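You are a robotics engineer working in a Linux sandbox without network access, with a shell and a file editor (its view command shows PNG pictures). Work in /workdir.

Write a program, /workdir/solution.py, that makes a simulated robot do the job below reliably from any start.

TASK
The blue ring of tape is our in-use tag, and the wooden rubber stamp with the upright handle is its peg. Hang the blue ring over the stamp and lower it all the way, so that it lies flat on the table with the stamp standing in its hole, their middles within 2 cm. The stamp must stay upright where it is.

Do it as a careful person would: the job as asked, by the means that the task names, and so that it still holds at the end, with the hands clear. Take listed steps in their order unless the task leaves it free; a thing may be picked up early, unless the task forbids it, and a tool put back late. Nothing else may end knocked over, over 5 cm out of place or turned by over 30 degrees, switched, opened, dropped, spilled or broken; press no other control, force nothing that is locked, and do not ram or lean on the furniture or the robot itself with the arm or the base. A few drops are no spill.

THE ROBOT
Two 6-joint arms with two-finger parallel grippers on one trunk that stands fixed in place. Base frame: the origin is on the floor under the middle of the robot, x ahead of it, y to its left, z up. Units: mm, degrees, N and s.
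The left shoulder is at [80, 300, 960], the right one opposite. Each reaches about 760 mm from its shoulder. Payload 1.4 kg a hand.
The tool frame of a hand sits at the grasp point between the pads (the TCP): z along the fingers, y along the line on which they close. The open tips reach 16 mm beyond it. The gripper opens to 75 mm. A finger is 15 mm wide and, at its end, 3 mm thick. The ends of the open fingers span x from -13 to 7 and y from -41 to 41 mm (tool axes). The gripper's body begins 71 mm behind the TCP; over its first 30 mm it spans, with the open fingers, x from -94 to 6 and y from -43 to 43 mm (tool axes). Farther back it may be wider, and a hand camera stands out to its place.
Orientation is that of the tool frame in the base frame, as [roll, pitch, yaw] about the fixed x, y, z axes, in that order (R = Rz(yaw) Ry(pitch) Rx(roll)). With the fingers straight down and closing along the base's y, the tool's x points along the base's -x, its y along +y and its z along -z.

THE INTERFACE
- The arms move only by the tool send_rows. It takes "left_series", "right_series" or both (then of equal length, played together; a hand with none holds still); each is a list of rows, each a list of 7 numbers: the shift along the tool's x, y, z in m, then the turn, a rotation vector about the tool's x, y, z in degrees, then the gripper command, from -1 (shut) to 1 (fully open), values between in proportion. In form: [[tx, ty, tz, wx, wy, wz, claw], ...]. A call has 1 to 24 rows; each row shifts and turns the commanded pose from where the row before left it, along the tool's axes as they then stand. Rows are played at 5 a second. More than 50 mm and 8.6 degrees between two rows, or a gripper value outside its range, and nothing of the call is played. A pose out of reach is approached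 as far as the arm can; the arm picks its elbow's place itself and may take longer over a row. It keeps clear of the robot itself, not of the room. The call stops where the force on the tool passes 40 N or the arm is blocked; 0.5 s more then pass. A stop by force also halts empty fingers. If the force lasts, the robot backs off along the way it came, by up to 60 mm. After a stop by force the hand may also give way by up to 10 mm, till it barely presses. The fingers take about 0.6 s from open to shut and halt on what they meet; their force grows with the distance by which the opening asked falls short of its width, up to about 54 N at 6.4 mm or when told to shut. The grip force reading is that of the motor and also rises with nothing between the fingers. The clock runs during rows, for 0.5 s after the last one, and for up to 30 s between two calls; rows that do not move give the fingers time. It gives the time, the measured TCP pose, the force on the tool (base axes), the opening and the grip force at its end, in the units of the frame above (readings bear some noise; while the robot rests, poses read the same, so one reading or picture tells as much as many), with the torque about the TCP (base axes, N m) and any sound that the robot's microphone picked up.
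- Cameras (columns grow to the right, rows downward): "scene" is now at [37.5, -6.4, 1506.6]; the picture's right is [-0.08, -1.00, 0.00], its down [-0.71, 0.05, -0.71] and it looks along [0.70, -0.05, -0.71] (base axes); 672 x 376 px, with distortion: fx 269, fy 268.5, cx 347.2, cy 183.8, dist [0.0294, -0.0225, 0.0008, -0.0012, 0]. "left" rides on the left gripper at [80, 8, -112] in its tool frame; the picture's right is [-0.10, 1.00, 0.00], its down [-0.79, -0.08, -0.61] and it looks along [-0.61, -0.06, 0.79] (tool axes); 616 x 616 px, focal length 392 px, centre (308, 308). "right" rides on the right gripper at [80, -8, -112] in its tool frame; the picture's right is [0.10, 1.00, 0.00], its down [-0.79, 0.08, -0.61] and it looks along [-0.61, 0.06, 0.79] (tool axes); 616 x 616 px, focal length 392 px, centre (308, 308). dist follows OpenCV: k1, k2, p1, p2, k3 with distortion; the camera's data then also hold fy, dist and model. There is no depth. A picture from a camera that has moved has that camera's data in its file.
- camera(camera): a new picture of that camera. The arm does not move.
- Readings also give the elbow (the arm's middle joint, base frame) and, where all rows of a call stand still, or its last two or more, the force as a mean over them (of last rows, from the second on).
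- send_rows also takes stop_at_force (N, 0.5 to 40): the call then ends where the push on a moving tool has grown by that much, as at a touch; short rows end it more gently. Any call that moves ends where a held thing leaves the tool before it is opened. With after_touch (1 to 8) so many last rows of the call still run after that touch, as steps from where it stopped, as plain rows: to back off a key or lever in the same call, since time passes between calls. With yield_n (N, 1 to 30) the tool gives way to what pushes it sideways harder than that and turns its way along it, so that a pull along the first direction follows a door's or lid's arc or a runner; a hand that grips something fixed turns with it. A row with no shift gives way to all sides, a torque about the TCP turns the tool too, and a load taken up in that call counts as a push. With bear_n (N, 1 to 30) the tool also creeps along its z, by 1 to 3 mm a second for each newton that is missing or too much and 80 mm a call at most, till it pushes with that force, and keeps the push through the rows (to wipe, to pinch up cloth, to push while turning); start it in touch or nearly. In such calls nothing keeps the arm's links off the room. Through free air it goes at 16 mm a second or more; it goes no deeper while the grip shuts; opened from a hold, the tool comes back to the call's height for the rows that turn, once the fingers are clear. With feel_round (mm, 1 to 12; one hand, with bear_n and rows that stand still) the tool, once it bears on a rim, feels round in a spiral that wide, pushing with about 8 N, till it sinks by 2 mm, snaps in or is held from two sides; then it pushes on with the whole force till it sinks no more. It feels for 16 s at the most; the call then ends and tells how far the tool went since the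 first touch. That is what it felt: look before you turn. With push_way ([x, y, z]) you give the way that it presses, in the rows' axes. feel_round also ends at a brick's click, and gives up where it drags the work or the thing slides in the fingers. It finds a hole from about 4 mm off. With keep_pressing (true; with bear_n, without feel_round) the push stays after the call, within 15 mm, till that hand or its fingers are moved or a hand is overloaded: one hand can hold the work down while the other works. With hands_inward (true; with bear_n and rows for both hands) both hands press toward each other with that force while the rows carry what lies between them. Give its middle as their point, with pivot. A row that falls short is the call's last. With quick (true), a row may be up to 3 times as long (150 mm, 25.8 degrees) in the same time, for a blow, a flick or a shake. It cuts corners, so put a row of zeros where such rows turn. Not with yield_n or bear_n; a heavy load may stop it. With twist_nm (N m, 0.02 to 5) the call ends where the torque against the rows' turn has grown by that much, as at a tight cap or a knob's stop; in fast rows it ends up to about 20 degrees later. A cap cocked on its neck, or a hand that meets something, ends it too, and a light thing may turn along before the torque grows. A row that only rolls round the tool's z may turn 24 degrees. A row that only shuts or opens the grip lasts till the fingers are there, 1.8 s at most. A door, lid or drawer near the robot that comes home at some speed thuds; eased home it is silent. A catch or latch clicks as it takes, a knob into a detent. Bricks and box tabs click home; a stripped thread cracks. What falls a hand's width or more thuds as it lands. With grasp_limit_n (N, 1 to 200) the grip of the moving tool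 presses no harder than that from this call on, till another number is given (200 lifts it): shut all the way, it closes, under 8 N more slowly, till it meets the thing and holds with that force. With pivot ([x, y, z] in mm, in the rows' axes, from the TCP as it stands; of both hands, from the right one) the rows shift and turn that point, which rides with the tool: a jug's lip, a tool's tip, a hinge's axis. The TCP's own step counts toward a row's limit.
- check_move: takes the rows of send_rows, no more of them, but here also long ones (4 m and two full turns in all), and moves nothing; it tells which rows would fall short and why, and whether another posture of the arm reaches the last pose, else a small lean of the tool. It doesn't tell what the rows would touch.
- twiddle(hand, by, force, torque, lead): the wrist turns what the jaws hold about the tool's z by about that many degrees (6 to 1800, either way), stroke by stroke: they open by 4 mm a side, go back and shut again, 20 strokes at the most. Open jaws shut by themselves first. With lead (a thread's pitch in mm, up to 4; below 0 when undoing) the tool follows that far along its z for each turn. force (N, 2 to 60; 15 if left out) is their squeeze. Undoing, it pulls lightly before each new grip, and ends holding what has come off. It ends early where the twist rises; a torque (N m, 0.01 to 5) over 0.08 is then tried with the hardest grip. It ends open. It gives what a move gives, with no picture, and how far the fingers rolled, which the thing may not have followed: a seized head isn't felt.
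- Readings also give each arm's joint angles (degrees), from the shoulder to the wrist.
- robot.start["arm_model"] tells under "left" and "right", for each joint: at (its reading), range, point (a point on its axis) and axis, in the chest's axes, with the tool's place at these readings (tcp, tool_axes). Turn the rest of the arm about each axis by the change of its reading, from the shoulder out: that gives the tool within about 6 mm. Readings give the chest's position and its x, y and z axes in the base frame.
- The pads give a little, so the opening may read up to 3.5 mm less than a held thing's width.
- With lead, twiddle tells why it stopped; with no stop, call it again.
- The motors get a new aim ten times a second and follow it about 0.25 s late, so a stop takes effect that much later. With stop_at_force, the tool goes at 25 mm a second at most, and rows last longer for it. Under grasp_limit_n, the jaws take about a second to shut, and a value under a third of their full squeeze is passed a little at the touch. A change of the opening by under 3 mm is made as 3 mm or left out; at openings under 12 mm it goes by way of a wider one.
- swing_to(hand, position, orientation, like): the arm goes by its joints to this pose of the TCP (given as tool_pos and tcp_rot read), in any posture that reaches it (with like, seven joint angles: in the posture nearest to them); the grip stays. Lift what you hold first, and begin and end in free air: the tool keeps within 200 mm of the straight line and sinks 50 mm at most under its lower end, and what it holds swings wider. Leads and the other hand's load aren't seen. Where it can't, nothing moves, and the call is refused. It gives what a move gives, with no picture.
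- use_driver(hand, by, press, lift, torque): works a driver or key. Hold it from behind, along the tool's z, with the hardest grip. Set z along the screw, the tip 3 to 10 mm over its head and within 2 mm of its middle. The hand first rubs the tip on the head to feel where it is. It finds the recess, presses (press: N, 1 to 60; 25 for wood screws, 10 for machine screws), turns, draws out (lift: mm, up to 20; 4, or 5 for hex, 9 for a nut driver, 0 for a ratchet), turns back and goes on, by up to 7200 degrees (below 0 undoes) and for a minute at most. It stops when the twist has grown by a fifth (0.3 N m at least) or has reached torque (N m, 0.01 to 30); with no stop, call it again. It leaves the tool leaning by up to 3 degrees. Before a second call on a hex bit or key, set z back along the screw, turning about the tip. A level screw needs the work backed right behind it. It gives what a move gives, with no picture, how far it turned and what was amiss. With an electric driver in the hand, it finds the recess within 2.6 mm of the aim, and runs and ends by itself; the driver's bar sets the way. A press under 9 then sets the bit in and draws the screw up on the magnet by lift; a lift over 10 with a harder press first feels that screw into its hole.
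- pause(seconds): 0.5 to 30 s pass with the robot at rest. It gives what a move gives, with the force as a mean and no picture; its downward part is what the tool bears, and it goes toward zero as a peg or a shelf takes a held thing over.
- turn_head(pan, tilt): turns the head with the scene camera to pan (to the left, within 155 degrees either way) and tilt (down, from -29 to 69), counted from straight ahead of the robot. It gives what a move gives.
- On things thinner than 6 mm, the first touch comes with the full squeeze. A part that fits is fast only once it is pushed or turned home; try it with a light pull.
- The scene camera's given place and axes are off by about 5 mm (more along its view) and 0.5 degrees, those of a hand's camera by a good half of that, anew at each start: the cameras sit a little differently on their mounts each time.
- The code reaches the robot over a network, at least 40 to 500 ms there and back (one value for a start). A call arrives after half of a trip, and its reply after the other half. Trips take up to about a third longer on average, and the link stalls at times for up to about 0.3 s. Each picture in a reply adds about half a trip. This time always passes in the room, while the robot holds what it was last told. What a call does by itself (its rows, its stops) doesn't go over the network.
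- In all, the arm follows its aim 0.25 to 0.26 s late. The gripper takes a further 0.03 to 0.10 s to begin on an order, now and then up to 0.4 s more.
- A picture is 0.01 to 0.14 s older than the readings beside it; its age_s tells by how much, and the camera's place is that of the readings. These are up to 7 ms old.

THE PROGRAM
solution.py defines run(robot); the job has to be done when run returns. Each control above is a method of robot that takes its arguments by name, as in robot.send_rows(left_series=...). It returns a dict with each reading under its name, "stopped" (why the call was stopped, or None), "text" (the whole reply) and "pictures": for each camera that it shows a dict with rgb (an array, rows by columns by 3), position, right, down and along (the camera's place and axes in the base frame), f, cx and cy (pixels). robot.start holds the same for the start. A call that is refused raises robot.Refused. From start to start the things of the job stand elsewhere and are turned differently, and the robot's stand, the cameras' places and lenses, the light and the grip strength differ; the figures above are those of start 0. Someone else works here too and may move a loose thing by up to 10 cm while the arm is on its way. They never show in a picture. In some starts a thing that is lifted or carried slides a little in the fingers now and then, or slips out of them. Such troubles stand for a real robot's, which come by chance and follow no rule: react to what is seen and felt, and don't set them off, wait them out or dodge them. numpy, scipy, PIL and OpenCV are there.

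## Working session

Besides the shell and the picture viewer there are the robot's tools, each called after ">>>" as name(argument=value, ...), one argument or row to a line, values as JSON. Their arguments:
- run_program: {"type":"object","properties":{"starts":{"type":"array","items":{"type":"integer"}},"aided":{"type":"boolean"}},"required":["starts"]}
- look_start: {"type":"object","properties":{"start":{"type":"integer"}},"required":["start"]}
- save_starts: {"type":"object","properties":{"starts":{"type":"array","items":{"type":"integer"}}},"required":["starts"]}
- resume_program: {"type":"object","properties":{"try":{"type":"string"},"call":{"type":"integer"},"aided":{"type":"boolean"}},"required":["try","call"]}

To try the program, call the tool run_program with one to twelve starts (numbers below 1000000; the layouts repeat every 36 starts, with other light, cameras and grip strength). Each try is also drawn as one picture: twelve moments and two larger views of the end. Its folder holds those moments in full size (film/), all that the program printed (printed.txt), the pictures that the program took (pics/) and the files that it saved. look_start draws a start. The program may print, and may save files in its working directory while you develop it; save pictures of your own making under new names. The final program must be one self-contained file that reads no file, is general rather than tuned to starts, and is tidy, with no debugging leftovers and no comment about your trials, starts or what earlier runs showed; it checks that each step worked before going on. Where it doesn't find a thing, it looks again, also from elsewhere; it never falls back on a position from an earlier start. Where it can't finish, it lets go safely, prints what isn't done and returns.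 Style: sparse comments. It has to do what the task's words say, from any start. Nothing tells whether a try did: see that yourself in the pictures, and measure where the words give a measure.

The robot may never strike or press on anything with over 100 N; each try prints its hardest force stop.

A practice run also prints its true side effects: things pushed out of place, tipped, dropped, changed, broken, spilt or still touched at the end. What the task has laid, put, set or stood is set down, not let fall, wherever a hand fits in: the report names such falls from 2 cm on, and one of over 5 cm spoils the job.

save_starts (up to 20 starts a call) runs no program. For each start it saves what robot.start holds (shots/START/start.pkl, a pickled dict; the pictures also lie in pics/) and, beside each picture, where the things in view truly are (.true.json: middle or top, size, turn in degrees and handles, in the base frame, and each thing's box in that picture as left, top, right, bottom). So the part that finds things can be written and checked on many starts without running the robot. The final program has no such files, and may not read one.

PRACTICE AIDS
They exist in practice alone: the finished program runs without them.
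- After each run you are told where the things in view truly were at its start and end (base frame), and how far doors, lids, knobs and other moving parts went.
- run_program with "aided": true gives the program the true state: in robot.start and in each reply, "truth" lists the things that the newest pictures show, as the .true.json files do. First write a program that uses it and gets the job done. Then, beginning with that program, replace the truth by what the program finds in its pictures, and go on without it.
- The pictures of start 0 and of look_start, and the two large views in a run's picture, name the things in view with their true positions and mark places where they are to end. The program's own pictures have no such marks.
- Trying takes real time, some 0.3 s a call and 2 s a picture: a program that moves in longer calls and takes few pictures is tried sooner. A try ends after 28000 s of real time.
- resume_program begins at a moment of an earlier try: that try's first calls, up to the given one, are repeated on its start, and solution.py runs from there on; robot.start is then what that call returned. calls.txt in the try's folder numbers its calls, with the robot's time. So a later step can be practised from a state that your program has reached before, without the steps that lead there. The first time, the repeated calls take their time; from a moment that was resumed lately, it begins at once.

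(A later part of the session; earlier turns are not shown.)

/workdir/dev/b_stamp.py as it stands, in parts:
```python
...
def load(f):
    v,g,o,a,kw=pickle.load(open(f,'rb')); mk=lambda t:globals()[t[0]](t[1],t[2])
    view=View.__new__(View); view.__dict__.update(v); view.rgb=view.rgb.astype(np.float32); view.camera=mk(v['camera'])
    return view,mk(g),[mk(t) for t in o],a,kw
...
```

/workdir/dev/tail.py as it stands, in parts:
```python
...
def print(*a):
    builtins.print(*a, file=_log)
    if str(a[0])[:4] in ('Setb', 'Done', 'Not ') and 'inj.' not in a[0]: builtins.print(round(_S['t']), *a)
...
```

```bash
cd /workdir/runs/023_start1018; sed -n 50,68p calls.txt | tr '\n' ';'; echo; python3 - <<'EOF'
import json,glob,cv2,numpy as np
for d in ('023_start1018','023_start1016','023_start1015','022_start1004'):
    print(d)
    for f in sorted(glob.glob(f'/workdir/runs/{d}/pics/*.json'))[3:30]:
        p=json.load(open(f)); print('  ',f.split('/')[-1][:-5],np.round(p['position']).astype(int) if 'scene' not in f else '',end=';')
    print()
EOF
cat /workdir/runs/023_start1016/calls.txt | sed -n 24,75p | tr '\n' ';' | sed 's/ s send_rows//g'
```

```text
50 95.5 s send_rows;51 96.7 s send_rows;52 98.0 s send_rows;53 99.0 s send_rows;54 99.4 s camera;55 100.7 s send_rows;56 102.0 s send_rows;57 103.2 s send_rows;58 104.5 s send_rows;59 107.7 s send_rows;60 113.4 s send_rows;61 116.6 s send_rows;62 117.9 s turn_head;63 118.3 s camera;64 128.9 s send_rows;65 131.2 s send_rows;66 131.5 s camera;67 133.7 s send_rows;68 134.1 s camera;
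023_start1018
   008_scene ;   012_right [ 353 -230 1070];   014_right [ 324 -141 1074];   020_right [ 460 -151  989];   026_right [ 458 -152  945];   033_right [ 459 -152  975];   042_scene ;   045_right [ 404 -300 1076];   047_right [ 390 -203 1073];   053_right [ 461 -139  986];   059_right [ 463 -143  944];   066_right [ 463 -143  974];   078_scene ;   082_left [ 435  213 1074];   084_left [ 340  244 1072];   091_left [498 129 990];   098_scene ;   102_left [ 378  143 1073];   104_left [ 280  179 1073];   110_left [489 120 996];   116_scene ;   120_left [ 348   58 1076];   122_left [ 247   96 1073];   130_left [492 123 994];   133_left [ 492  115 1004];   140_left [482 109 958];   150_scene ;
023_start1016
   008_scene ;   012_right [ 394 -223 1073];   014_right [ 328 -110 1068];   020_right [ 518 -193  987];   026_right [ 524 -196  946];   032_right [ 525 -196  972];   041_scene ;   045_right [ 443 -291 1073];   047_right [ 395 -168 1065];   055_right [ 527 -177  982];   061_right [ 532 -182  939];   068_right [ 532 -182  964];   081_scene ;   085_right [ 324  -52 1074];   087_right [ 281  -28 1070];   093_right [476 -95 984];   101_right [ 476 -100  937];   108_right [ 477 -101  962];   116_right [ 499 -113 1046];   120_right [ 507  -97 1008];   125_right [507 -97 984];   130_right [507 -96 971];   135_right [507 -96 955];   140_right [510 -94 941];   150_right [ 283  -28 1069];   152_right [ 279  -29 1070];
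023_start1015
   008_scene ;   012_right [ 360 -177 1073];   014_right [ 392  -92 1064];   020_right [ 464 -122  980];   026_right [ 460 -125  936];   032_right [ 462 -124  963];   039_scene ;   043_left [ 320   39 1075];   045_left [ 344   78 1070];   053_left [446  38 995];   057_left [441  41 992];   064_left [443  48 948];   066_left [444  51 947];   072_left [446  52 977];   079_scene ;   083_left [ 406  179 1072];   085_left [ 432  242 1071];   092_left [427  31 985];   098_left [424  28 947];   103_left [423  26 974];   111_scene ;   115_left [ 339  114 1073];   117_left [ 375  170 1073];   123_left [414   0 984];   129_left [408  -2 940];   135_left [409  -2 968];   143_left [ 498  173 1051];
022_start1004
   008_scene ;   012_left [ 352   98 1072];   015_left [ 394  202 1062];   024_left [459  13 983];   030_left [455  10 942];   036_left [455   9 974];   042_scene ;   046_left [ 305  -20 1066];   049_left [ 372  114 1063];   056_left [452 -32 979];   062_left [449 -37 936];   074_scene ;   078_left [ 434  100 1066];   080_left [ 438  276 1061];   086_left [465 -38 975];   093_left [461 -39 984];   099_left [461 -41 938];   105_left [461 -41 960];   110_left [ 532  252 1029];   113_left [ 542  232 1008];   117_left [543 227 980];   124_left [540 227 966];   128_left [540 227 949];   133_left [542 226 934];   141_left [ 439  282 1064];   144_left [ 440  289 1064];
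24 42.0;25 42.9;26 43.0 s camera;27 44.0;28 45.1;29 46.3;30 51.7;31 53.9;32 55.0 s turn_head;33 55.1 s camera;34 64.2;35 65.0;36 65.1 s camera;37 67.4;38 67.5 s camera;39 70.8;40 71.8;41 72.7;42 73.7;43 74.5;44 75.4;45 75.5 s camera;46 76.6;47 77.6;48 78.6;49 79.5;50 79.5 s camera;51 81.3;52 82.1;53 83.1;54 84.1;55 85.1;56 85.3 s camera;57 86.2;58 87.0;59 87.8;60 88.8;61 89.8;62 91.9;63 92.8;64 98.3;65 101.1;66 102.2 s turn_head;67 102.3 s camera;68 111.3;69 113.8;70 114.0 s camera;71 115.4;72 115.5 s camera;73 119.1;74 120.1;75 120.9;
```

View /workdir/runs/023_start1018/film.png

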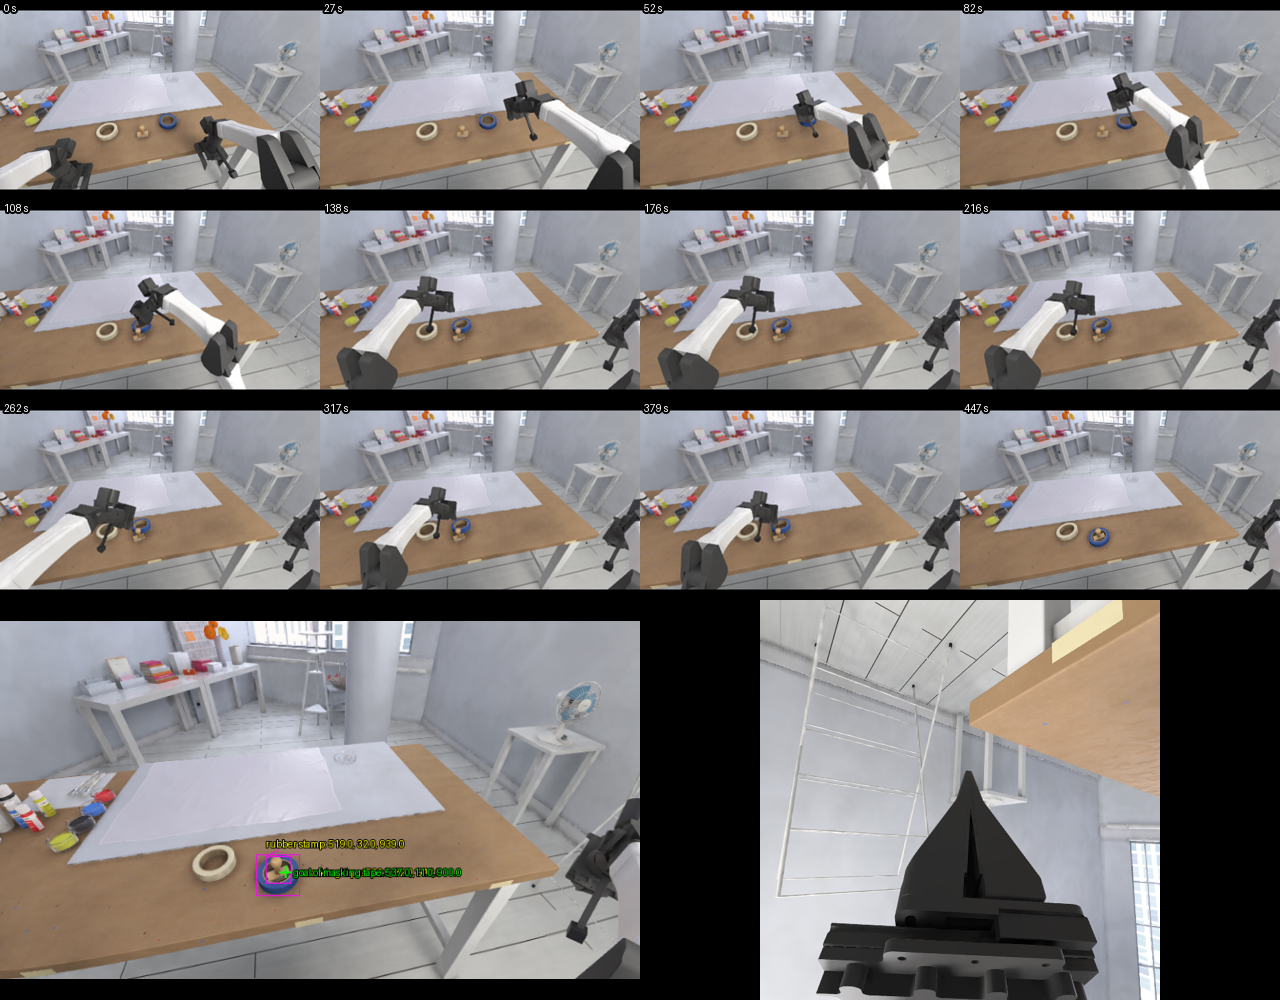

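```bash
cd /workdir/runs/023_start1018; python3 - <<'EOF'
import cv2,numpy as np
I=[]
for n in ('082','091','110','130','140','161'):
    im=cv2.imread(f'pics/{n}_left.png')[::-1,::-1].copy(); cv2.putText(im,n,(5,600),0,0.8,(0,0,255),2); I.append(im)
cv2.imwrite('/workdir/view/a.png',np.vstack([np.hstack(I[:3]),np.hstack(I[3:])]))
EOF
grep -c . calls.txt; cat /workdir/dev/lg.sh
```

```text
243
#!/bin/bash
# compact log: only measures and notes
sed -E 's/(\[rubb[^]]*\][^]]*\]).*/\1/' /workdir/runs/$1/log.txt | { if [ -z "$2" ]; then grep -v '^   '; else cat; fi; } | cut -c1-200
```

View /workdir/view/a.png

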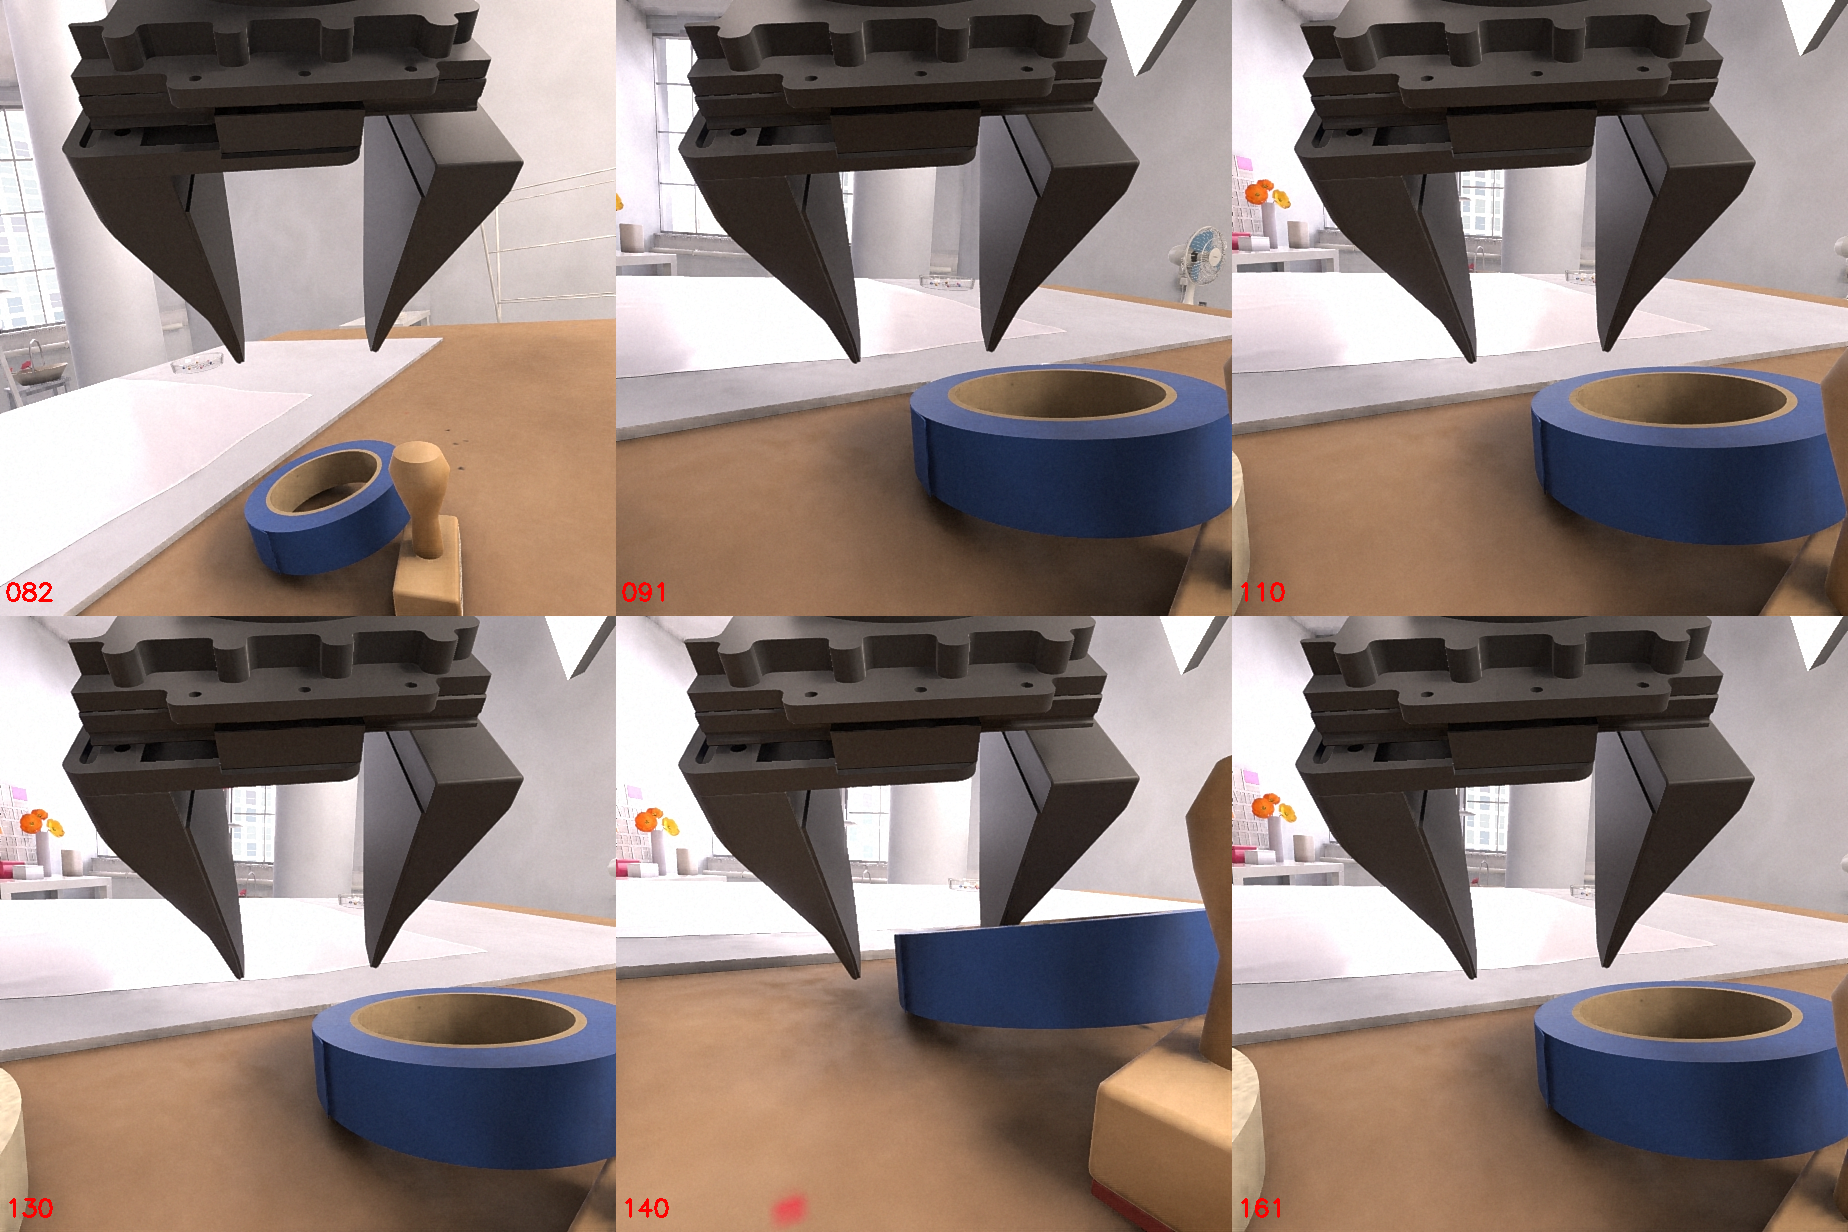

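```bash
cd /workdir/dev; ls; cat build.sh; wc -l src/*; cat src/4_job.py
```

```text
__pycache__
b_held.py
b_stamp.py
blind.py
build.sh
calib.py
exp1.py
exp2.py
exp3.py
explib.py
faults.py
final_v1.py
final_v2.py
fing.py
fit1.py
held.txt
hs.py
kin.py
learncol.py
lg.sh
mkfault.py
mm.py
mont.py
pnp0.py
reach.py
replay.py
sb.sh
scene1.py
src
src_v1
src_v2
stats.py
t1.py
t_all.py
t_c2.py
t_cand.py
t_ch.py
t_cost.py
t_handfind.py
t_held.py
t_moved.py
t_plan.py
t_plan2.py
t_relay.py
t_room.py
t_scene.py
t_slack.py
tail.py
track1.py
v_edges.py
zoom.py
#!/bin/bash
cd /workdir/dev
if [ "$1" = final ]; then cat src/[1-4]*.py > ../solution.py; else cat src/[1-4]*.py tail.py > ../solution.py; fi
python3 -m py_compile ../solution.py && echo built $1
  233 src/1_geometry.py
  225 src/2_vision.py
  196 src/3_arm.py
  227 src/4_job.py
  881 total
# ---------------------------------------------------------------- the job

OFF_RADIAL = np.arange(-70, 71, 5)
GRIPS = [wall_grip(side, pitch) for side in (-1, 1) for pitch in (45, 48, 51)]
HAND = np.array([(0, 27, 16), (7, 40, -25), (7, 50, -60), (0, 0, -70), (40, 0, -90), CAMERA])
INNER_FINGER = np.linspace((-13, 27.3, 0), (14, 32.3, 0), 7)
HOVER, UNFIT = 106, 100.0

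# The ring's way down: height, distance short of the stamp, length of a step, error allowed.
STAGES = ((HOVER, 20, 40, 9), (70, 0, 18, 6), (46, 0, 13, 4), (29, 0, 7, 1.3), (11, 0, 7, 3), (-3, 0, 6, 6))
OVER_BLOCK = 3


def shortfall(value, wanted, scale):
    return (np.maximum(wanted - value, 0) / scale) ** 2


class Job:
    def __init__(self, robot):
        self.robot = robot
        self.arms = [Arm(robot, name) for name in ("left", "right")]
        self.ring = self.stamp = self.taken = self.roomy = None
        self.lowered, self.relay_cost = False, 6.0

    @property
    def done(self):
        flat = abs(self.ring.pos[2] - self.stamp.pos[2]) < 6 and self.ring.tilt < 5
        return self.lowered and flat and apart(self.ring, self.stamp) < 15

    def park(self):
        for arm in self.arms:
            arm.park()

    def views(self):
        """Pictures of the table: from the head, turned to either side, and then from each hand."""
        pan, tilt = self.robot.start["head pan, tilt"]
        for aside in (0, 40, -40):
            self.robot.turn_head(pan=pan + aside, tilt=tilt)
            yield View(self.robot.camera(camera="scene")["pictures"]["scene"])
        for arm in self.arms:
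            yield from map(arm.scan, (30, 0, -30))
            arm.park()

    def survey(self):
        self.park()
        ring = stamp = first = None
        for overview in map(Overview, self.views()):
            ring, stamp, first = ring or overview.find(Ring), stamp or overview.find(Stamp), first or overview
            if ring and self.stamp and not stamp and apart(ring, self.stamp) < 130:  # The ring may hide it.
                stamp = self.stamp.moved((TABLE - self.stamp.pos[2]) * UP)
            if ring and stamp:
                taken, self.roomy = first.chart([ring, stamp])
                self.ring, self.stamp, self.taken = ring, stamp, cKDTree(taken[:, :2])
                return self.park()
        raise Trouble(f"the {(Ring if stamp else Stamp).NAME} was not found")

    def stance(self, arm, grip, place):
        """The cost and the ring's pose of the best way to hold the ring at a place."""
        goals = Pose(place.pos, place.lean @ yawed(bearing(place.pos - arm.base) + OFF_RADIAL))
        mirror = (1, np.sign(grip.pos[1]), 1)
        hand, finger = (np.einsum("hij,pj->hpi", goals.axes, points) + place.pos
                        for points in (grip.outer(HAND * mirror), INNER_FINGER * mirror + grip.pos * (1, 0, 0)))
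        room = self.taken.query(hand[..., :2])[0]
        if apart(place, self.stamp) > HOLE_RADIUS:
            room = np.minimum(room, self.stamp.gap(hand))
        slack = arm.slack(arm.command(goals.moved(15 * UP), grip))
        cost = ((OFF_RADIAL / 45) ** 2 + shortfall(slack, 52, 12) + UNFIT * (slack < -3)
                + shortfall(self.stamp.gap(finger).min(1), 11, 4) + shortfall(room, 32, 8).sum(1)
                + shortfall(hand[:, -1, 2] - place.lowest, 44, 10))
        return cost.min(), Pose(place.pos, goals.axes[cost.argmin()])

    def hanging_costs(self):
        return {(arm, grip): self.stance(arm, grip, self.stamp)[0] for arm in self.arms for grip in GRIPS}

    def plan(self, arms):
        """The arm and grip to take the ring with, and whether it must be put down for another grip."""
        hanging = self.hanging_costs()
        relayed = min(hanging.values()) + self.relay_cost
        costs = {(arm, grip): self.stance(arm, grip, self.ring)[0] + min(then, relayed)
                 for (arm, grip), then in hanging.items() if arm in arms}
        way = min(costs, key=costs.get)
        if costs[way] > UNFIT:
            raise Trouble(f"the {(Stamp if min(hanging.values()) > UNFIT else Ring).NAME} is out of reach")
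        return *way, hanging[way] > relayed

    def sight(self, view, guess, others, within=np.inf, **search):
        thing = measure(view, guess, others, **search)
        if thing is None or apart(thing, guess) > within:
            raise Trouble(f"the {guess.NAME} is no longer where it was seen")
        if isinstance(thing, Stamp) and thing.tilt > 10:
            raise Trouble("the stamp does not stand upright")
        return thing

    def sight_ring(self, arm, view, within=np.inf):
        ring = self.sight(view, self.ring, [self.stamp], within)
        self.ring = arm.level(ring) if ring.tilt < 8 else ring

    def examine(self, arm, aside):
        """Measures both things with the hand's camera."""
        before = self.ring
        self.sight_ring(arm, arm.look_at(self.ring, aside))
        bias = np.append((self.ring.pos - before.pos)[:2], self.ring.lowest - before.lowest)
        guess = self.stamp.moved(np.clip(bias, -25, 25))
        stamp = self.sight(arm.look_at(guess, aside), guess, [self.ring], trusted=False,
                           turns=np.outer((0, -25, 25, 180, 155, 205), UP))
        self.stamp = Stamp(stamp.pos, yawed(stamp.heading))

    def pick(self, arm, grip):
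        axes = self.stance(arm, grip, self.ring)[1].axes
        arm.grip, arm.jaws = grip, 29 if apart(self.ring, self.stamp) < HOLE_RADIUS else 47
        arm.carry(Pose(self.ring.pos + HOVER * UP, axes))
        for height, step, within in ((45, 30, 8), (0, 12, 4)):
            for _ in range(3):
                arm.steer(Pose(self.ring.pos + height * axes[:, 2], axes), step)
                self.sight_ring(arm, arm.look(), 25)
                miss = np.linalg.norm(self.ring.pos + height * axes[:, 2] - arm.at.pos)
                if miss < within:
                    break
            if miss > 2 * within:
                raise Trouble("the fingers did not get round the ring's wall")
        opening = arm.jaws
        arm.set_jaws(0)
        if not 13 < arm.opening < 26:
            arm.set_jaws(opening)
            raise Trouble("the fingers did not close on the ring's wall")
        arm.held, self.lowered = arm.tool.inverse() @ self.ring, False
        arm.lift()
        if not (arm.check_hold(arm.look(), [self.stamp]) and arm.firm):
            arm.lay(Pose(self.ring.pos, axes))
            raise Trouble("the ring slid in the fingers as it was lifted")

    def hanging_axes(self, arm):
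        cost, goal = self.stance(arm, arm.grip, self.stamp)
        if cost > UNFIT or not arm.firm:
            raise Trouble("the ring cannot be hung as it now sits in the fingers")
        return goal.axes

    def hang(self, arm):
        stage, axes = 0, self.hanging_axes(arm)
        arm.carry(Pose(self.stamp.pos, axes) @ Pose((-STAGES[0][1], 0, HOVER)))
        for _ in range(5 * len(STAGES)):
            height, short, step, within = STAGES[stage]
            seat, ring = axes @ (-short, 1.5 * arm.side, 0), arm.tool @ arm.held
            droop = ring.pos[2] - ring.lowest if height > 0 else 0
            arm.steer(Pose(self.stamp.pos + seat + (height + droop) * UP, axes), step, within=0.7 * within)
            view = arm.look()
            self.ring = arm.check_hold(view, [self.stamp])
            if self.ring is None:
                raise Trouble("the ring does not show in the fingers")
            if stage > OVER_BLOCK:
                self.lowered = self.ring.lowest < self.stamp.pos[2] + height + 8
                stage = stage + 1 if self.lowered else OVER_BLOCK
            else:
                if stage == 0 or len(visible_edges(view, self.stamp, [self.ring])[0]) > 40:
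                    self.stamp = arm.level(self.sight(view, self.stamp, [self.ring], 60))
                if stage == 0:
                    axes = self.hanging_axes(arm)
                stage += apart(arm.at, self.stamp.moved(seat)) < within
            if stage == len(STAGES):
                return arm.let_go()
        raise Trouble("the ring could not be brought down over the stamp")

    def set_down(self, arm):
        """Lays the ring on a free spot from which it can be taken anew."""
        hanging, floor = self.hanging_costs(), self.stamp.pos[2]

        def cost(spot):
            again = min(self.stance(*way, spot)[0] + then for way, then in hanging.items())
            return (self.stance(arm, arm.grip, spot)[0] + again + apart(spot, arm.at) / 100
                    + shortfall(apart(spot, self.stamp), 190, 50)
                    + shortfall(self.taken.query(spot.pos[:2])[0], 100, 12)
                    + shortfall(min(apart(spot, Pose(each.base)) for each in self.arms), 380, 15))

        spots = [Ring((x, y, floor)) for x, y, _ in self.roomy if 115 < apart(Pose((x, y, 0)), self.stamp) < 350]
        if not spots:
            raise Trouble("there is no free spot for the ring")
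        goal = self.stance(arm, arm.grip, min(spots, key=cost))[1]
        self.roomy = self.roomy[np.linalg.norm(self.roomy - goal.pos, axis=1) > 60]
        arm.carry(goal.moved(HOVER * UP))
        arm.steer(goal.moved(40 * UP), 35, within=6)
        arm.check_hold(arm.look())
        arm.lay(goal, within=15)

    def clear(self):
        for arm in self.arms:
            if arm.held:
                self.set_down(arm)

    def attempt(self, aside):
        self.clear()
        self.survey()
        arm = self.plan(self.arms)[0]
        self.examine(arm, aside)
        if not self.done:
            _, grip, relay = self.plan([arm])
            self.pick(arm, grip)
            if relay:
                self.set_down(arm)
                self.relay_cost *= 2.5
                return False
            self.hang(arm)
            self.examine(arm, aside)
        return self.done

    def withdraw(self):
        """Leaves the ring on the table, if it is still held, and the hands clear."""
        with suppress(Trouble, self.robot.Refused):
            self.clear()
        for arm in self.arms:
            with suppress(Trouble, self.robot.Refused):
                if arm.held:
                    arm.lay(Pose(arm.at.pos * (1, 1, 0) + (TABLE - 15) * UP, arm.at.axes))
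                arm.park()


def run(robot):
    job, done = Job(robot), False
    for aside in (0, 20, -20) * 5:  # Each new attempt looks from another side.
        try:
            done = job.attempt(aside)
        except (Trouble, robot.Refused) as trouble:
            print(f"Setback: {trouble}.")
        if done:
            break
    job.withdraw()
    print("Done: the blue ring lies flat round the stamp." if done else
          "Not done: the blue ring does not lie flat round the stamp.")
```

```bash
cd /workdir/dev; cat src/1_geometry.py src/2_vision.py
```

```text
"""Hangs the blue ring of tape over the rubber stamp and lowers it to the table.

The scene camera finds both things. One hand takes the ring by its wall, and that hand's camera
guides it down over the stamp by fitting the outlines of both. Units are mm and degrees.
"""
from contextlib import suppress

import cv2
import numpy as np
from scipy.ndimage import map_coordinates
from scipy.spatial import cKDTree
from scipy.spatial.transform import Rotation

UP = np.array([0.0, 0.0, 1.0])
CORNERS = np.array([(-1, -1), (1, -1), (1, 1), (-1, 1)])
TABLE = 900.0

RING_RADIUS, CORE_RADIUS, HOLE_RADIUS, RING_HEIGHT = 56.0, 41.1, 38.0, 24.9
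BLOCK, SOLE = np.array([31.0, 14.9]), np.array([29.9, 13.9])
SOLE_TOP, BLOCK_TOP, STAMP_TOP = 3.0, 21.0, 78.0
HANDLE = np.array([(7.95, BLOCK_TOP), (6.85, 39.7), (12.95, 56), (15.45, 65.9), (11.95, 75), (3, STAMP_TOP),
                   (0, STAMP_TOP)])
LABEL = np.array([(27.05 * x, -15.25, 11.85 + 6.1 * z) for x, z in CORNERS])

# Kinds of edge, by the step in colour from outside to inside.
ANY, BLUE, GLOSSY, BRIGHT, WHITE, RED = range(6)
STEPS = np.array([(0, 0, 0), (-0.75, -0.2, 0.6), (-0.75, -0.2, 0.6), (0.3, 0.5, 0.8), (0, 0.45, 0.9),
                  (-0.1, -0.85, -0.5)])
GLARE = np.array([-0.5, 0, 0.85])


class Trouble(Exception):
    """A step did not work out."""


# ---------------------------------------------------------------- geometry

def unit(v):
    return v / np.linalg.norm(v, axis=-1, keepdims=True)


def turn(vector):
    return Rotation.from_rotvec(vector, degrees=True).as_matrix()


def twist(axes):
    return Rotation.from_matrix(axes).as_rotvec(degrees=True)


def yawed(heading):
    return turn(np.multiply.outer(heading, UP))


def turn_between(a, b):
    axis = np.cross(a, b)
    sine = np.linalg.norm(axis)
    return turn(axis / max(sine, 1e-9) * np.degrees(np.arctan2(sine, a @ b)))


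def bearing(v):
    return np.degrees(np.arctan2(v[1], v[0]))


def apart(a, b):
    return np.hypot(*(a.pos - b.pos)[:2])


class Pose:
    def __init__(self, pos, axes=np.eye(3)):
        self.pos, self.axes = np.asarray(pos, float), axes

    def __matmul__(self, other):
        return type(other)(self.pos + self.axes @ other.pos, self.axes @ other.axes)

    def inverse(self):
        return Pose(-self.pos @ self.axes, self.axes.T)

    def outer(self, points):
        return points @ self.axes.T + self.pos

    def inner(self, points):
        return (points - self.pos) @ self.axes

    def moved(self, shift=0.0, rotation=(0, 0, 0)):
        return type(self)(self.pos + shift, turn(rotation) @ self.axes)

    def swung(self, rotation, centre):
        return type(self)(centre + rotation @ (self.pos - centre), rotation @ self.axes)

    @property
    def heading(self):
        return bearing((self.axes[1, 1], -self.axes[0, 1]))

    @property
    def tilt(self):
        return np.degrees(np.arccos(np.clip(self.axes[2, 2], -1, 1)))

    @property
    def lean(self):
        return turn_between(UP, self.axes[:, 2])

    @property
    def lowest(self):
        """The height of the lowest point of a ring in this pose."""
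        return self.pos[2] - RING_RADIUS * np.sin(np.radians(self.tilt))


# ---------------------------------------------------------------- the two things
# An edge is a row of point, tangent, inward direction and kind, in the thing's own frame.

def line(a, b, inward, kind):
    a, b = np.array(a, float), np.array(b, float)
    n = max(2, int(np.linalg.norm(b - a) / 2))
    points = a + np.outer((np.arange(n) + 1) / (n + 1), b - a)
    return np.hstack([points, np.tile([*unit(b - a), *inward, kind], (n, 1))])


def arc(r, z, angles, inward, kind):
    c, s, one = np.cos(angles), np.sin(angles), np.ones_like(angles)
    return np.stack([r * c, r * s, z * one, -s, c, 0 * one,
                     inward[0] * c, inward[0] * s, inward[1] * one, kind * one], 1)


def round_angles(count):
    return np.linspace(0, 2 * np.pi, count, endpoint=False)


def lathe_edges(profile, eye, kind, crease):
    """Outline of a turned shape as seen from eye; profile holds (r, z) from foot to top."""
    edges, profile = [], np.array(profile, float)
    along = unit(np.diff(profile, axis=0))
    normals = along[:, ::-1] * [1, -1]
    distance, facing = np.hypot(*eye[:2]), np.arctan2(eye[1], eye[0])
    for i, ((r, z), (nr, nz)) in enumerate(zip(profile, normals)):
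        cosine = (nr * r - nz * (eye[2] - z)) / (nr * distance) if abs(nr) > 1e-6 else 2
        for side in (-1, 1) if abs(cosine) < 1 else ():
            angle = facing + side * np.arccos(cosine)
            out = np.array([np.cos(angle), np.sin(angle)])
            r_next, z_next = profile[i + 1]
            edges.append(line([*(r * out), z], [*(r_next * out), z_next], [*(-nr * out), -nz], kind))
        if i and along[i - 1] @ normals[i] > 0:
            angles = round_angles(int(2.5 * r))
            below, above = (n[0] * (distance * np.cos(angles - facing) - r) + n[1] * (eye[2] - z) > 0
                            for n in normals[i - 1:i + 1])
            edges.append(arc(r, z, angles[below != above], -normals[i - 1] - normals[i], kind))
            if i == crease:
                edges.append(arc(r, z, angles[below & above], along[i], BRIGHT))
    return edges


def drum(*profile):
    return np.array([(r * np.cos(a), r * np.sin(a), z) for r, z in profile for a in round_angles(20)])


def slab(half, *heights):
    return np.array([(*(corner * half), z) for corner in CORNERS for z in heights])


class Ring(Pose):
    """The blue ring; its origin is the middle of its lower face."""
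    NAME, YAWS, LIKENESS, ON_WOOD = "blue ring", (0,), 0.5, 0.1
    HULL = drum((RING_RADIUS, 0), (RING_RADIUS, RING_HEIGHT))

    @staticmethod
    def edges(eye):
        profile = [(HOLE_RADIUS, 0), (RING_RADIUS, 0), (RING_RADIUS, RING_HEIGHT), (HOLE_RADIUS, RING_HEIGHT)]
        edges = np.vstack(lathe_edges(profile, eye, BLUE, 2))
        if eye[2] > RING_HEIGHT + 7:
            edges = np.vstack([edges, arc(CORE_RADIUS, RING_HEIGHT, round_angles(100), (1, 0), BLUE)])
            edges[(edges[:, 2] == RING_HEIGHT) & (edges[:, 9] == BLUE), 9] = GLOSSY
        return edges

    @staticmethod
    def contains(points, grow):
        r, z = np.hypot(points[..., 0], points[..., 1]), points[..., 2]
        return (r > HOLE_RADIUS - grow) & (r < RING_RADIUS + grow) & (z > -grow) & (z < RING_HEIGHT + grow)

    @staticmethod
    def patches(eye):
        return [(drum((RING_RADIUS + 12, 0)), (140, 108, 80)),
                (Ring.HULL, (45, 62, 105)),
                (drum((RING_RADIUS, RING_HEIGHT)), (70, 100, 160)),
                (drum((CORE_RADIUS, RING_HEIGHT)), (120, 98, 72))]


class Stamp(Pose):
    """The stamp; its origin is the middle of its sole, x runs along the block, the label faces -y."""
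    NAME, YAWS, LIKENESS, ON_WOOD = "stamp", range(0, 360, 20), 0.73, 0.4
    HULL = np.vstack([slab(BLOCK, 0, BLOCK_TOP), drum(*HANDLE[3:5])])

    @staticmethod
    def edges(eye):
        def rounded(a, b, out):
            normal = unit(np.cross(b - a, eye - a))
            normal *= np.sign(normal @ out)
            return line(a + 2 * normal, b + 2 * normal, -normal, ANY)

        edges = lathe_edges(HANDLE, eye, ANY, 4)
        edges.append(arc(*HANDLE[0], np.arctan2(eye[1], eye[0]) + np.linspace(-1.2, 1.2, 9), (1, 0), BRIGHT))
        sole, low, high = slab(SOLE, 0), slab(BLOCK - 2, SOLE_TOP + 2), slab(BLOCK - 2, BLOCK_TOP - 2)
        outs = [np.array([*(CORNERS[i - 1] + CORNERS[i]) / 2, 0]) for i in range(4)]
        seen = [out @ eye > np.abs(out[:2]) @ BLOCK for out in outs]
        for i, out in enumerate(outs):
            edges.append(line(sole[i - 1], sole[i], UP, RED) if seen[i] else rounded(high[i - 1], high[i], out + UP))
            if seen[i] != seen[i - 1]:
                edges.append(rounded(low[i - 1], high[i - 1], out + outs[i - 1]))
            if unit(eye - LABEL.mean(0))[1] < -0.2:
                edges.append(line(LABEL[i - 1], LABEL[i], -out[[0, 2, 1]], WHITE))
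        return np.vstack(edges)

    @staticmethod
    def contains(points, grow):
        block = (np.abs(points - 12 * UP) < np.array([*(BLOCK - 0.5), 8]) + grow).all(-1)
        radius = np.interp(points[..., 2], HANDLE[:, 1], HANDLE[:, 0], -9, -9)
        return block | (np.hypot(points[..., 0], points[..., 1]) < radius + grow)

    @staticmethod
    def patches(eye):
        label = [(LABEL, (197, 172, 145)), ((LABEL - 12 * UP) * [0.85, 1, 0.33] + 12 * UP, (114, 98, 82))]
        return [(slab(BLOCK + 16, 0), (148, 114, 84)),
                (slab(BLOCK + 7, 0), (132, 100, 73)),
                (slab(SOLE, 0, SOLE_TOP), (50, 10, 22)),
                (slab(BLOCK, SOLE_TOP, BLOCK_TOP), (138, 103, 69)),
                (slab(BLOCK, BLOCK_TOP), (202, 162, 118)),
                *(label if eye[1] < -BLOCK[1] else []),
                (drum(*HANDLE[:3]), (143, 102, 61)),
                (drum(*HANDLE[2:5]), (190, 146, 96)),
                (drum(HANDLE[4]), (224, 180, 129))]

    def gap(self, points):
        return (np.abs(self.inner(points)[..., :2]) - BLOCK).max(-1)


# ---------------------------------------------------------------- pictures

class View:
    def __init__(self, picture):
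        self.rgb = cv2.GaussianBlur(np.asarray(picture["rgb"], np.float32), (0, 0), 0.7)
        axes = Rotation.from_matrix([picture[key] for key in ("right", "down", "along")]).as_matrix().T
        self.camera = Pose(picture["position"], axes)
        self.focal = np.array([picture["f"], picture.get("fy", picture["f"])])
        self.centre = np.array([picture["cx"], picture["cy"]]) - 0.5
        self.dist = np.array(picture.get("dist", np.zeros(5)), float)
        self.clear = np.pad(np.ones(np.array(self.rgb.shape[:2]) - 10, np.uint8), 5)

    def coarsen(self, by):
        self.rgb = cv2.GaussianBlur(self.rgb, (0, 0), 0.75 * by)[::by, ::by]
        self.focal, self.centre = self.focal / by, self.centre / by
        return self

    def distort(self, xy):
        k1, k2, p1, p2, _ = self.dist
        x, y = xy[..., 0], xy[..., 1]
        r2 = np.minimum(x * x + y * y, 2.5)
        gain = 1 + k1 * r2 + k2 * r2 * r2
        return np.stack([x * gain + 2 * p1 * x * y + p2 * (r2 + 2 * x * x),
                         y * gain + 2 * p2 * x * y + p1 * (r2 + 2 * y * y)], -1)

    def project(self, points):
        local = self.camera.inner(points)
        return self.distort(local[..., :2] / np.maximum(local[..., 2:], 1.0)) * self.focal + self.centre

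    def ray(self, pixel):
        xy = seen = (pixel - self.centre) / self.focal
        for _ in range(5):
            xy = xy + seen - self.distort(xy)
        return self.camera.axes @ unit(np.append(xy, 1.0))

    def on_table(self, pixel):
        ray = self.ray(pixel)
        return self.camera.pos + ray * (TABLE - self.camera.pos[2]) / ray[2]

    def fill(self, mask, points, value):
        cv2.fillConvexPoly(mask, cv2.convexHull(self.project(points).round().astype(np.int32)), value)


def sample(image, pixels, order=0):
    return map_coordinates(image, [pixels[..., 1], pixels[..., 0]], order=order)


def visible_edges(view, thing, others):
    """Own-frame points, pixels, inward normals and kinds of the edges that should show."""
    eye = view.camera.pos
    edges = thing.edges(thing.inner(eye))
    points = thing.outer(edges[:, :3])
    rays = points[:, None] + unit(eye - points)[:, None] * np.arange(2.0, 120, 2)[:, None]
    shown = sample(view.clear, view.project(points)) > 0
    for body in (thing, *others):
        shown &= ~body.contains(body.inner(rays), -0.4 if body is thing else 1.5).any(1)
    edges = edges[shown]
    pixels, ahead, inside = (view.project(thing.outer(edges[:, :3] + 0.1 * step))
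                             for step in (0, edges[:, 3:6], edges[:, 6:9]))
    normals = unit(ahead - pixels)[:, ::-1] * [1, -1]
    normals *= np.sign(((inside - pixels) * normals).sum(1))[:, None]
    return edges[:, :3], pixels, normals, edges[:, 9].astype(int)


def contrast(slopes, kinds):
    """How strongly steps in colour show their kinds of edge."""
    strength = np.einsum("...c,...c", slopes, STEPS[kinds])
    if np.any(kinds == GLOSSY):
        strength = np.where(kinds == GLOSSY, np.maximum(strength, slopes @ GLARE), strength)
    return np.where(kinds == ANY, np.linalg.norm(slopes, axis=-1), strength) if np.any(kinds == ANY) else strength


def match_edges(view, pixels, normals, kinds, span):
    """The picture's edge of the right kind within span of each pixel, and a weight for it."""
    steps = np.arange(-span - 1, span + 1.01, 0.5)
    across = pixels[:, None] + steps[:, None] * normals[:, None]
    colour = np.stack([sample(view.rgb[..., c], across, 1) for c in range(3)], -1)
    strength = contrast(colour[:, 2:] - colour[:, :-2], kinds[:, None])
    middle = strength[:, 1:-1]
    peaks = (middle >= strength[:, :-2]) & (middle > strength[:, 2:]) & (middle > 2.5)
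    score = peaks * np.sqrt(np.abs(middle)) * np.exp(-(steps[2:-2] / span) ** 2)
    rows, best = np.arange(len(pixels)), score.argmax(1)
    a, b, c = (strength[rows, best + k] for k in range(3))
    weights = (score[rows, best] > 0) * np.clip(b / 12, 0, 1)
    offsets = steps[best + 2] + 0.25 * (a - c) / np.minimum(a - 2 * b + c, -1e-6)
    return pixels + np.where(weights > 0, offsets, 0)[:, None] * normals, weights


def fit(view, guess, others, spread, spans):
    """Fits the outline to the picture; spread is the doubt in the guess's place and angles.

    Gives the thing and the numbers of its edge points that were met and missed."""
    trust, change, thing = np.repeat(spread, 3) ** -2.0, np.zeros(6), guess
    trust[5] = 1e6 if isinstance(guess, Ring) else trust[5] / 2
    for span in spans:
        own, pixels, normals, kinds = visible_edges(view, thing, others)
        if len(own) < 20:
            return guess, 0, 20
        found, weights = match_edges(view, pixels, normals, kinds, span)
        for _ in range(5):
            points = thing.outer(own)
            gaps, *nudged = (((view.project(points + step) - found) * normals).sum(1) for step in (0, *np.eye(3)))
            slopes = np.stack(nudged, 1) - gaps[:, None]
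            slopes = np.hstack([slopes, np.radians(np.cross(points - thing.pos, slopes))])
            weighted = slopes.T * 2 * weights / (1 + (4 * gaps / span) ** 2)
            change -= np.linalg.solve(weighted @ slopes + np.diag(trust), weighted @ gaps + trust * change)
            thing = guess.moved(change[:3], change[3:])
    met = int(((weights > 0) & (np.abs(gaps) < 1)).sum())
    return thing, met, len(own) - met


def swings(view, thing, others, radius=56, count=2):
    """The thing swung about the camera to where its outline best meets the picture's edges."""
    _, pixels, normals, kinds = visible_edges(view, thing, others)
    if len(pixels) < 20:
        return
    small = cv2.GaussianBlur(cv2.pyrDown(view.rgb), (0, 0), 0.8)
    across, down = (np.pad(cv2.Sobel(small, -1, *order) / 8, ((radius, radius), (radius, radius), (0, 0)))
                    for order in ((1, 0), (0, 1)))
    size = 2 * radius + 1
    score = np.zeros((size, size), np.float32)
    for (u, v), normal, kind in zip((pixels / 2).round().astype(int), normals, kinds):
        slope = across[v:v + size, u:u + size] * normal[0] + down[v:v + size, u:u + size] * normal[1]
        score += np.tanh(contrast(slope, kind) / (18 if kind == ANY else 9))
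    middle = pixels.mean(0)
    for _ in range(count):
        peak = cv2.minMaxLoc(score)[3]
        cv2.circle(score, peak, 5, -1e3, -1)
        yield thing.swung(turn_between(view.ray(middle), view.ray(middle + 2 * (np.array(peak) - radius))),
                          view.camera.pos)


def measure(view, guess, others=(), spread=(3, 1.5), turns=(np.zeros(3),), trusted=True):
    """The thing as a hand camera shows it, or None.

    Unless a trusted guess fits as it is, it is sought widely, in each of the given turns."""
    best = fit(view, guess, others, spread, (10, 6, 4, 2, 2))
    for share in (1, 0.5):
        if trusted and best[1] > 4 * best[2]:
            break
        fits = [fit(view, start, others, (15, 6), (12, 8, 6, 4, 2, 2))
                for rotation in turns for start in swings(view, guess.moved(0, share * rotation), others)]
        best, trusted = max([best, *fits], key=lambda result: result[1] - result[2]), True
    thing, met, missed = best
    return thing if met > 2.4 * missed else None


def shades(rgb):
    """Brightness, red against blue and green against both, as logarithms."""
    mix = np.array([(0.4, 0.45, 0.15), (1.2, 0, -1.2), (-0.5, 1, -0.5)], np.float32)
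    return np.log(rgb + 20) @ mix.T


def portrait(view, thing):
    """A painted picture of the thing on the table, its mask and its corner in the view."""
    patches = [(view.project(thing.outer(points)), colour)
               for points, colour in thing.patches(thing.inner(view.camera.pos))]
    pixels = np.vstack([outline for outline, _ in patches])
    corner = np.floor(pixels.min(0)).astype(int) - 1
    size = np.ceil(pixels.max(0)).astype(int) + 2 - corner
    canvas = np.zeros((4 * size[1], 4 * size[0], 4), np.uint8)
    for outline, colour in patches:
        hull = cv2.convexHull(((outline - corner) * 4 + 1.5).round().astype(np.int32))
        cv2.fillConvexPoly(canvas, hull, (*colour, 255))
    image = cv2.resize(canvas, tuple(size), interpolation=cv2.INTER_AREA).astype(np.float32)
    image = cv2.GaussianBlur(image, (0, 0), 0.9)
    rgb = image[..., :3] * 255 / np.maximum(image[..., 3:], 1)
    return shades(rgb)[..., :2], (image[..., 3] > 180).astype(np.uint8), corner


def table_grid(gap):
    x, y = np.meshgrid(np.arange(0, 900, gap), np.arange(-1000, 1000, gap))
    return np.stack([x, y, np.full(x.shape, TABLE)], -1)


class Overview:
    """A picture of the table: its bare wood, and where the things stand on it."""

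    def __init__(self, view):
        self.view, self.shades = view, shades(view.rgb)
        tones = np.stack([sample(self.shades[..., c], view.project(table_grid(10))) for c in range(3)], -1)
        brown = tones[(tones[..., 0] > 4.3) & (tones[..., 1] > 0.25)]
        off = self.shades - (np.median(brown, axis=0) if len(brown) else 0)
        self.wood = (np.abs(off - (-0.05, 0.05, 0)) < (0.4, 0.22, 0.06)).all(-1).astype(np.uint8)

    def likeness(self, guess, reach):
        """How well the picture matches the thing within reach of the guess, and where."""
        view, middle = self.view, self.view.project(guess.pos)
        image, mask, corner = portrait(view, guess)
        margin = np.abs(view.project(guess.pos + slab(reach, 0)) - middle).max(0).astype(int) + 1
        (u0, v0), (u1, v1) = np.maximum([corner - margin, corner + margin + mask.shape[::-1]], 0)
        window, wood = self.shades[v0:v1, u0:u1, :2], self.wood[v0:v1, u0:u1]
        if (np.array(wood.shape) < mask.shape).any():
            return -1.0, guess
        score = cv2.matchTemplate(window, image, cv2.TM_CCOEFF_NORMED, mask=mask)
        on_wood = cv2.matchTemplate(wood, mask, cv2.TM_CCORR) > guess.ON_WOOD * mask.sum()
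        _, best, _, at = cv2.minMaxLoc(np.where(on_wood & np.isfinite(score), score, np.float32(-1)))
        return best, type(guess)(view.on_table(middle + (u0, v0) + at - corner), guess.axes)

    def find(self, kind):
        near_wood = cv2.dilate(self.wood, np.ones((31, 31), np.uint8))
        places = table_grid(120).reshape(-1, 3)
        steep = unit(self.view.camera.pos - places)[:, 2] > 0.45
        places = places[steep & (sample(near_wood, self.view.project(places)) > 0)]
        rough = [max((self.likeness(kind(place, yawed(yaw)), 65) for yaw in kind.YAWS[::2]), key=lambda m: m[0])
                 for place in places]
        fine = [self.likeness(kind(thing.pos, yawed(yaw)), 8)
                for _, thing in sorted(rough, key=lambda m: -m[0])[:4] for yaw in kind.YAWS]
        score, thing = max(fine, key=lambda m: m[0], default=(-1, None))
        return thing if score > kind.LIKENESS else None

    def chart(self, things):
        """Points on the table that other things take up, and places with room for the ring."""
        bare = self.wood.copy()
        for thing in things:
            self.view.fill(bare, thing.outer(thing.HULL * 1.2), 1)
        grid = table_grid(5)
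        bare = cv2.medianBlur(sample(bare, self.view.project(grid)), 5)
        outline = max(cv2.findContours(bare, cv2.RETR_EXTERNAL, cv2.CHAIN_APPROX_SIMPLE)[0], key=cv2.contourArea)
        top = cv2.fillConvexPoly(np.zeros_like(bare), cv2.convexHull(outline), 1)
        taken = (cv2.erode(top, np.ones((11, 11), np.uint8)) > 0) & (bare == 0)
        roomy = 5 * cv2.distanceTransform(top & bare, cv2.DIST_L2, 5) > RING_RADIUS + 15
        return grid[taken], grid[::7, ::7][roomy[::7, ::7]]
```

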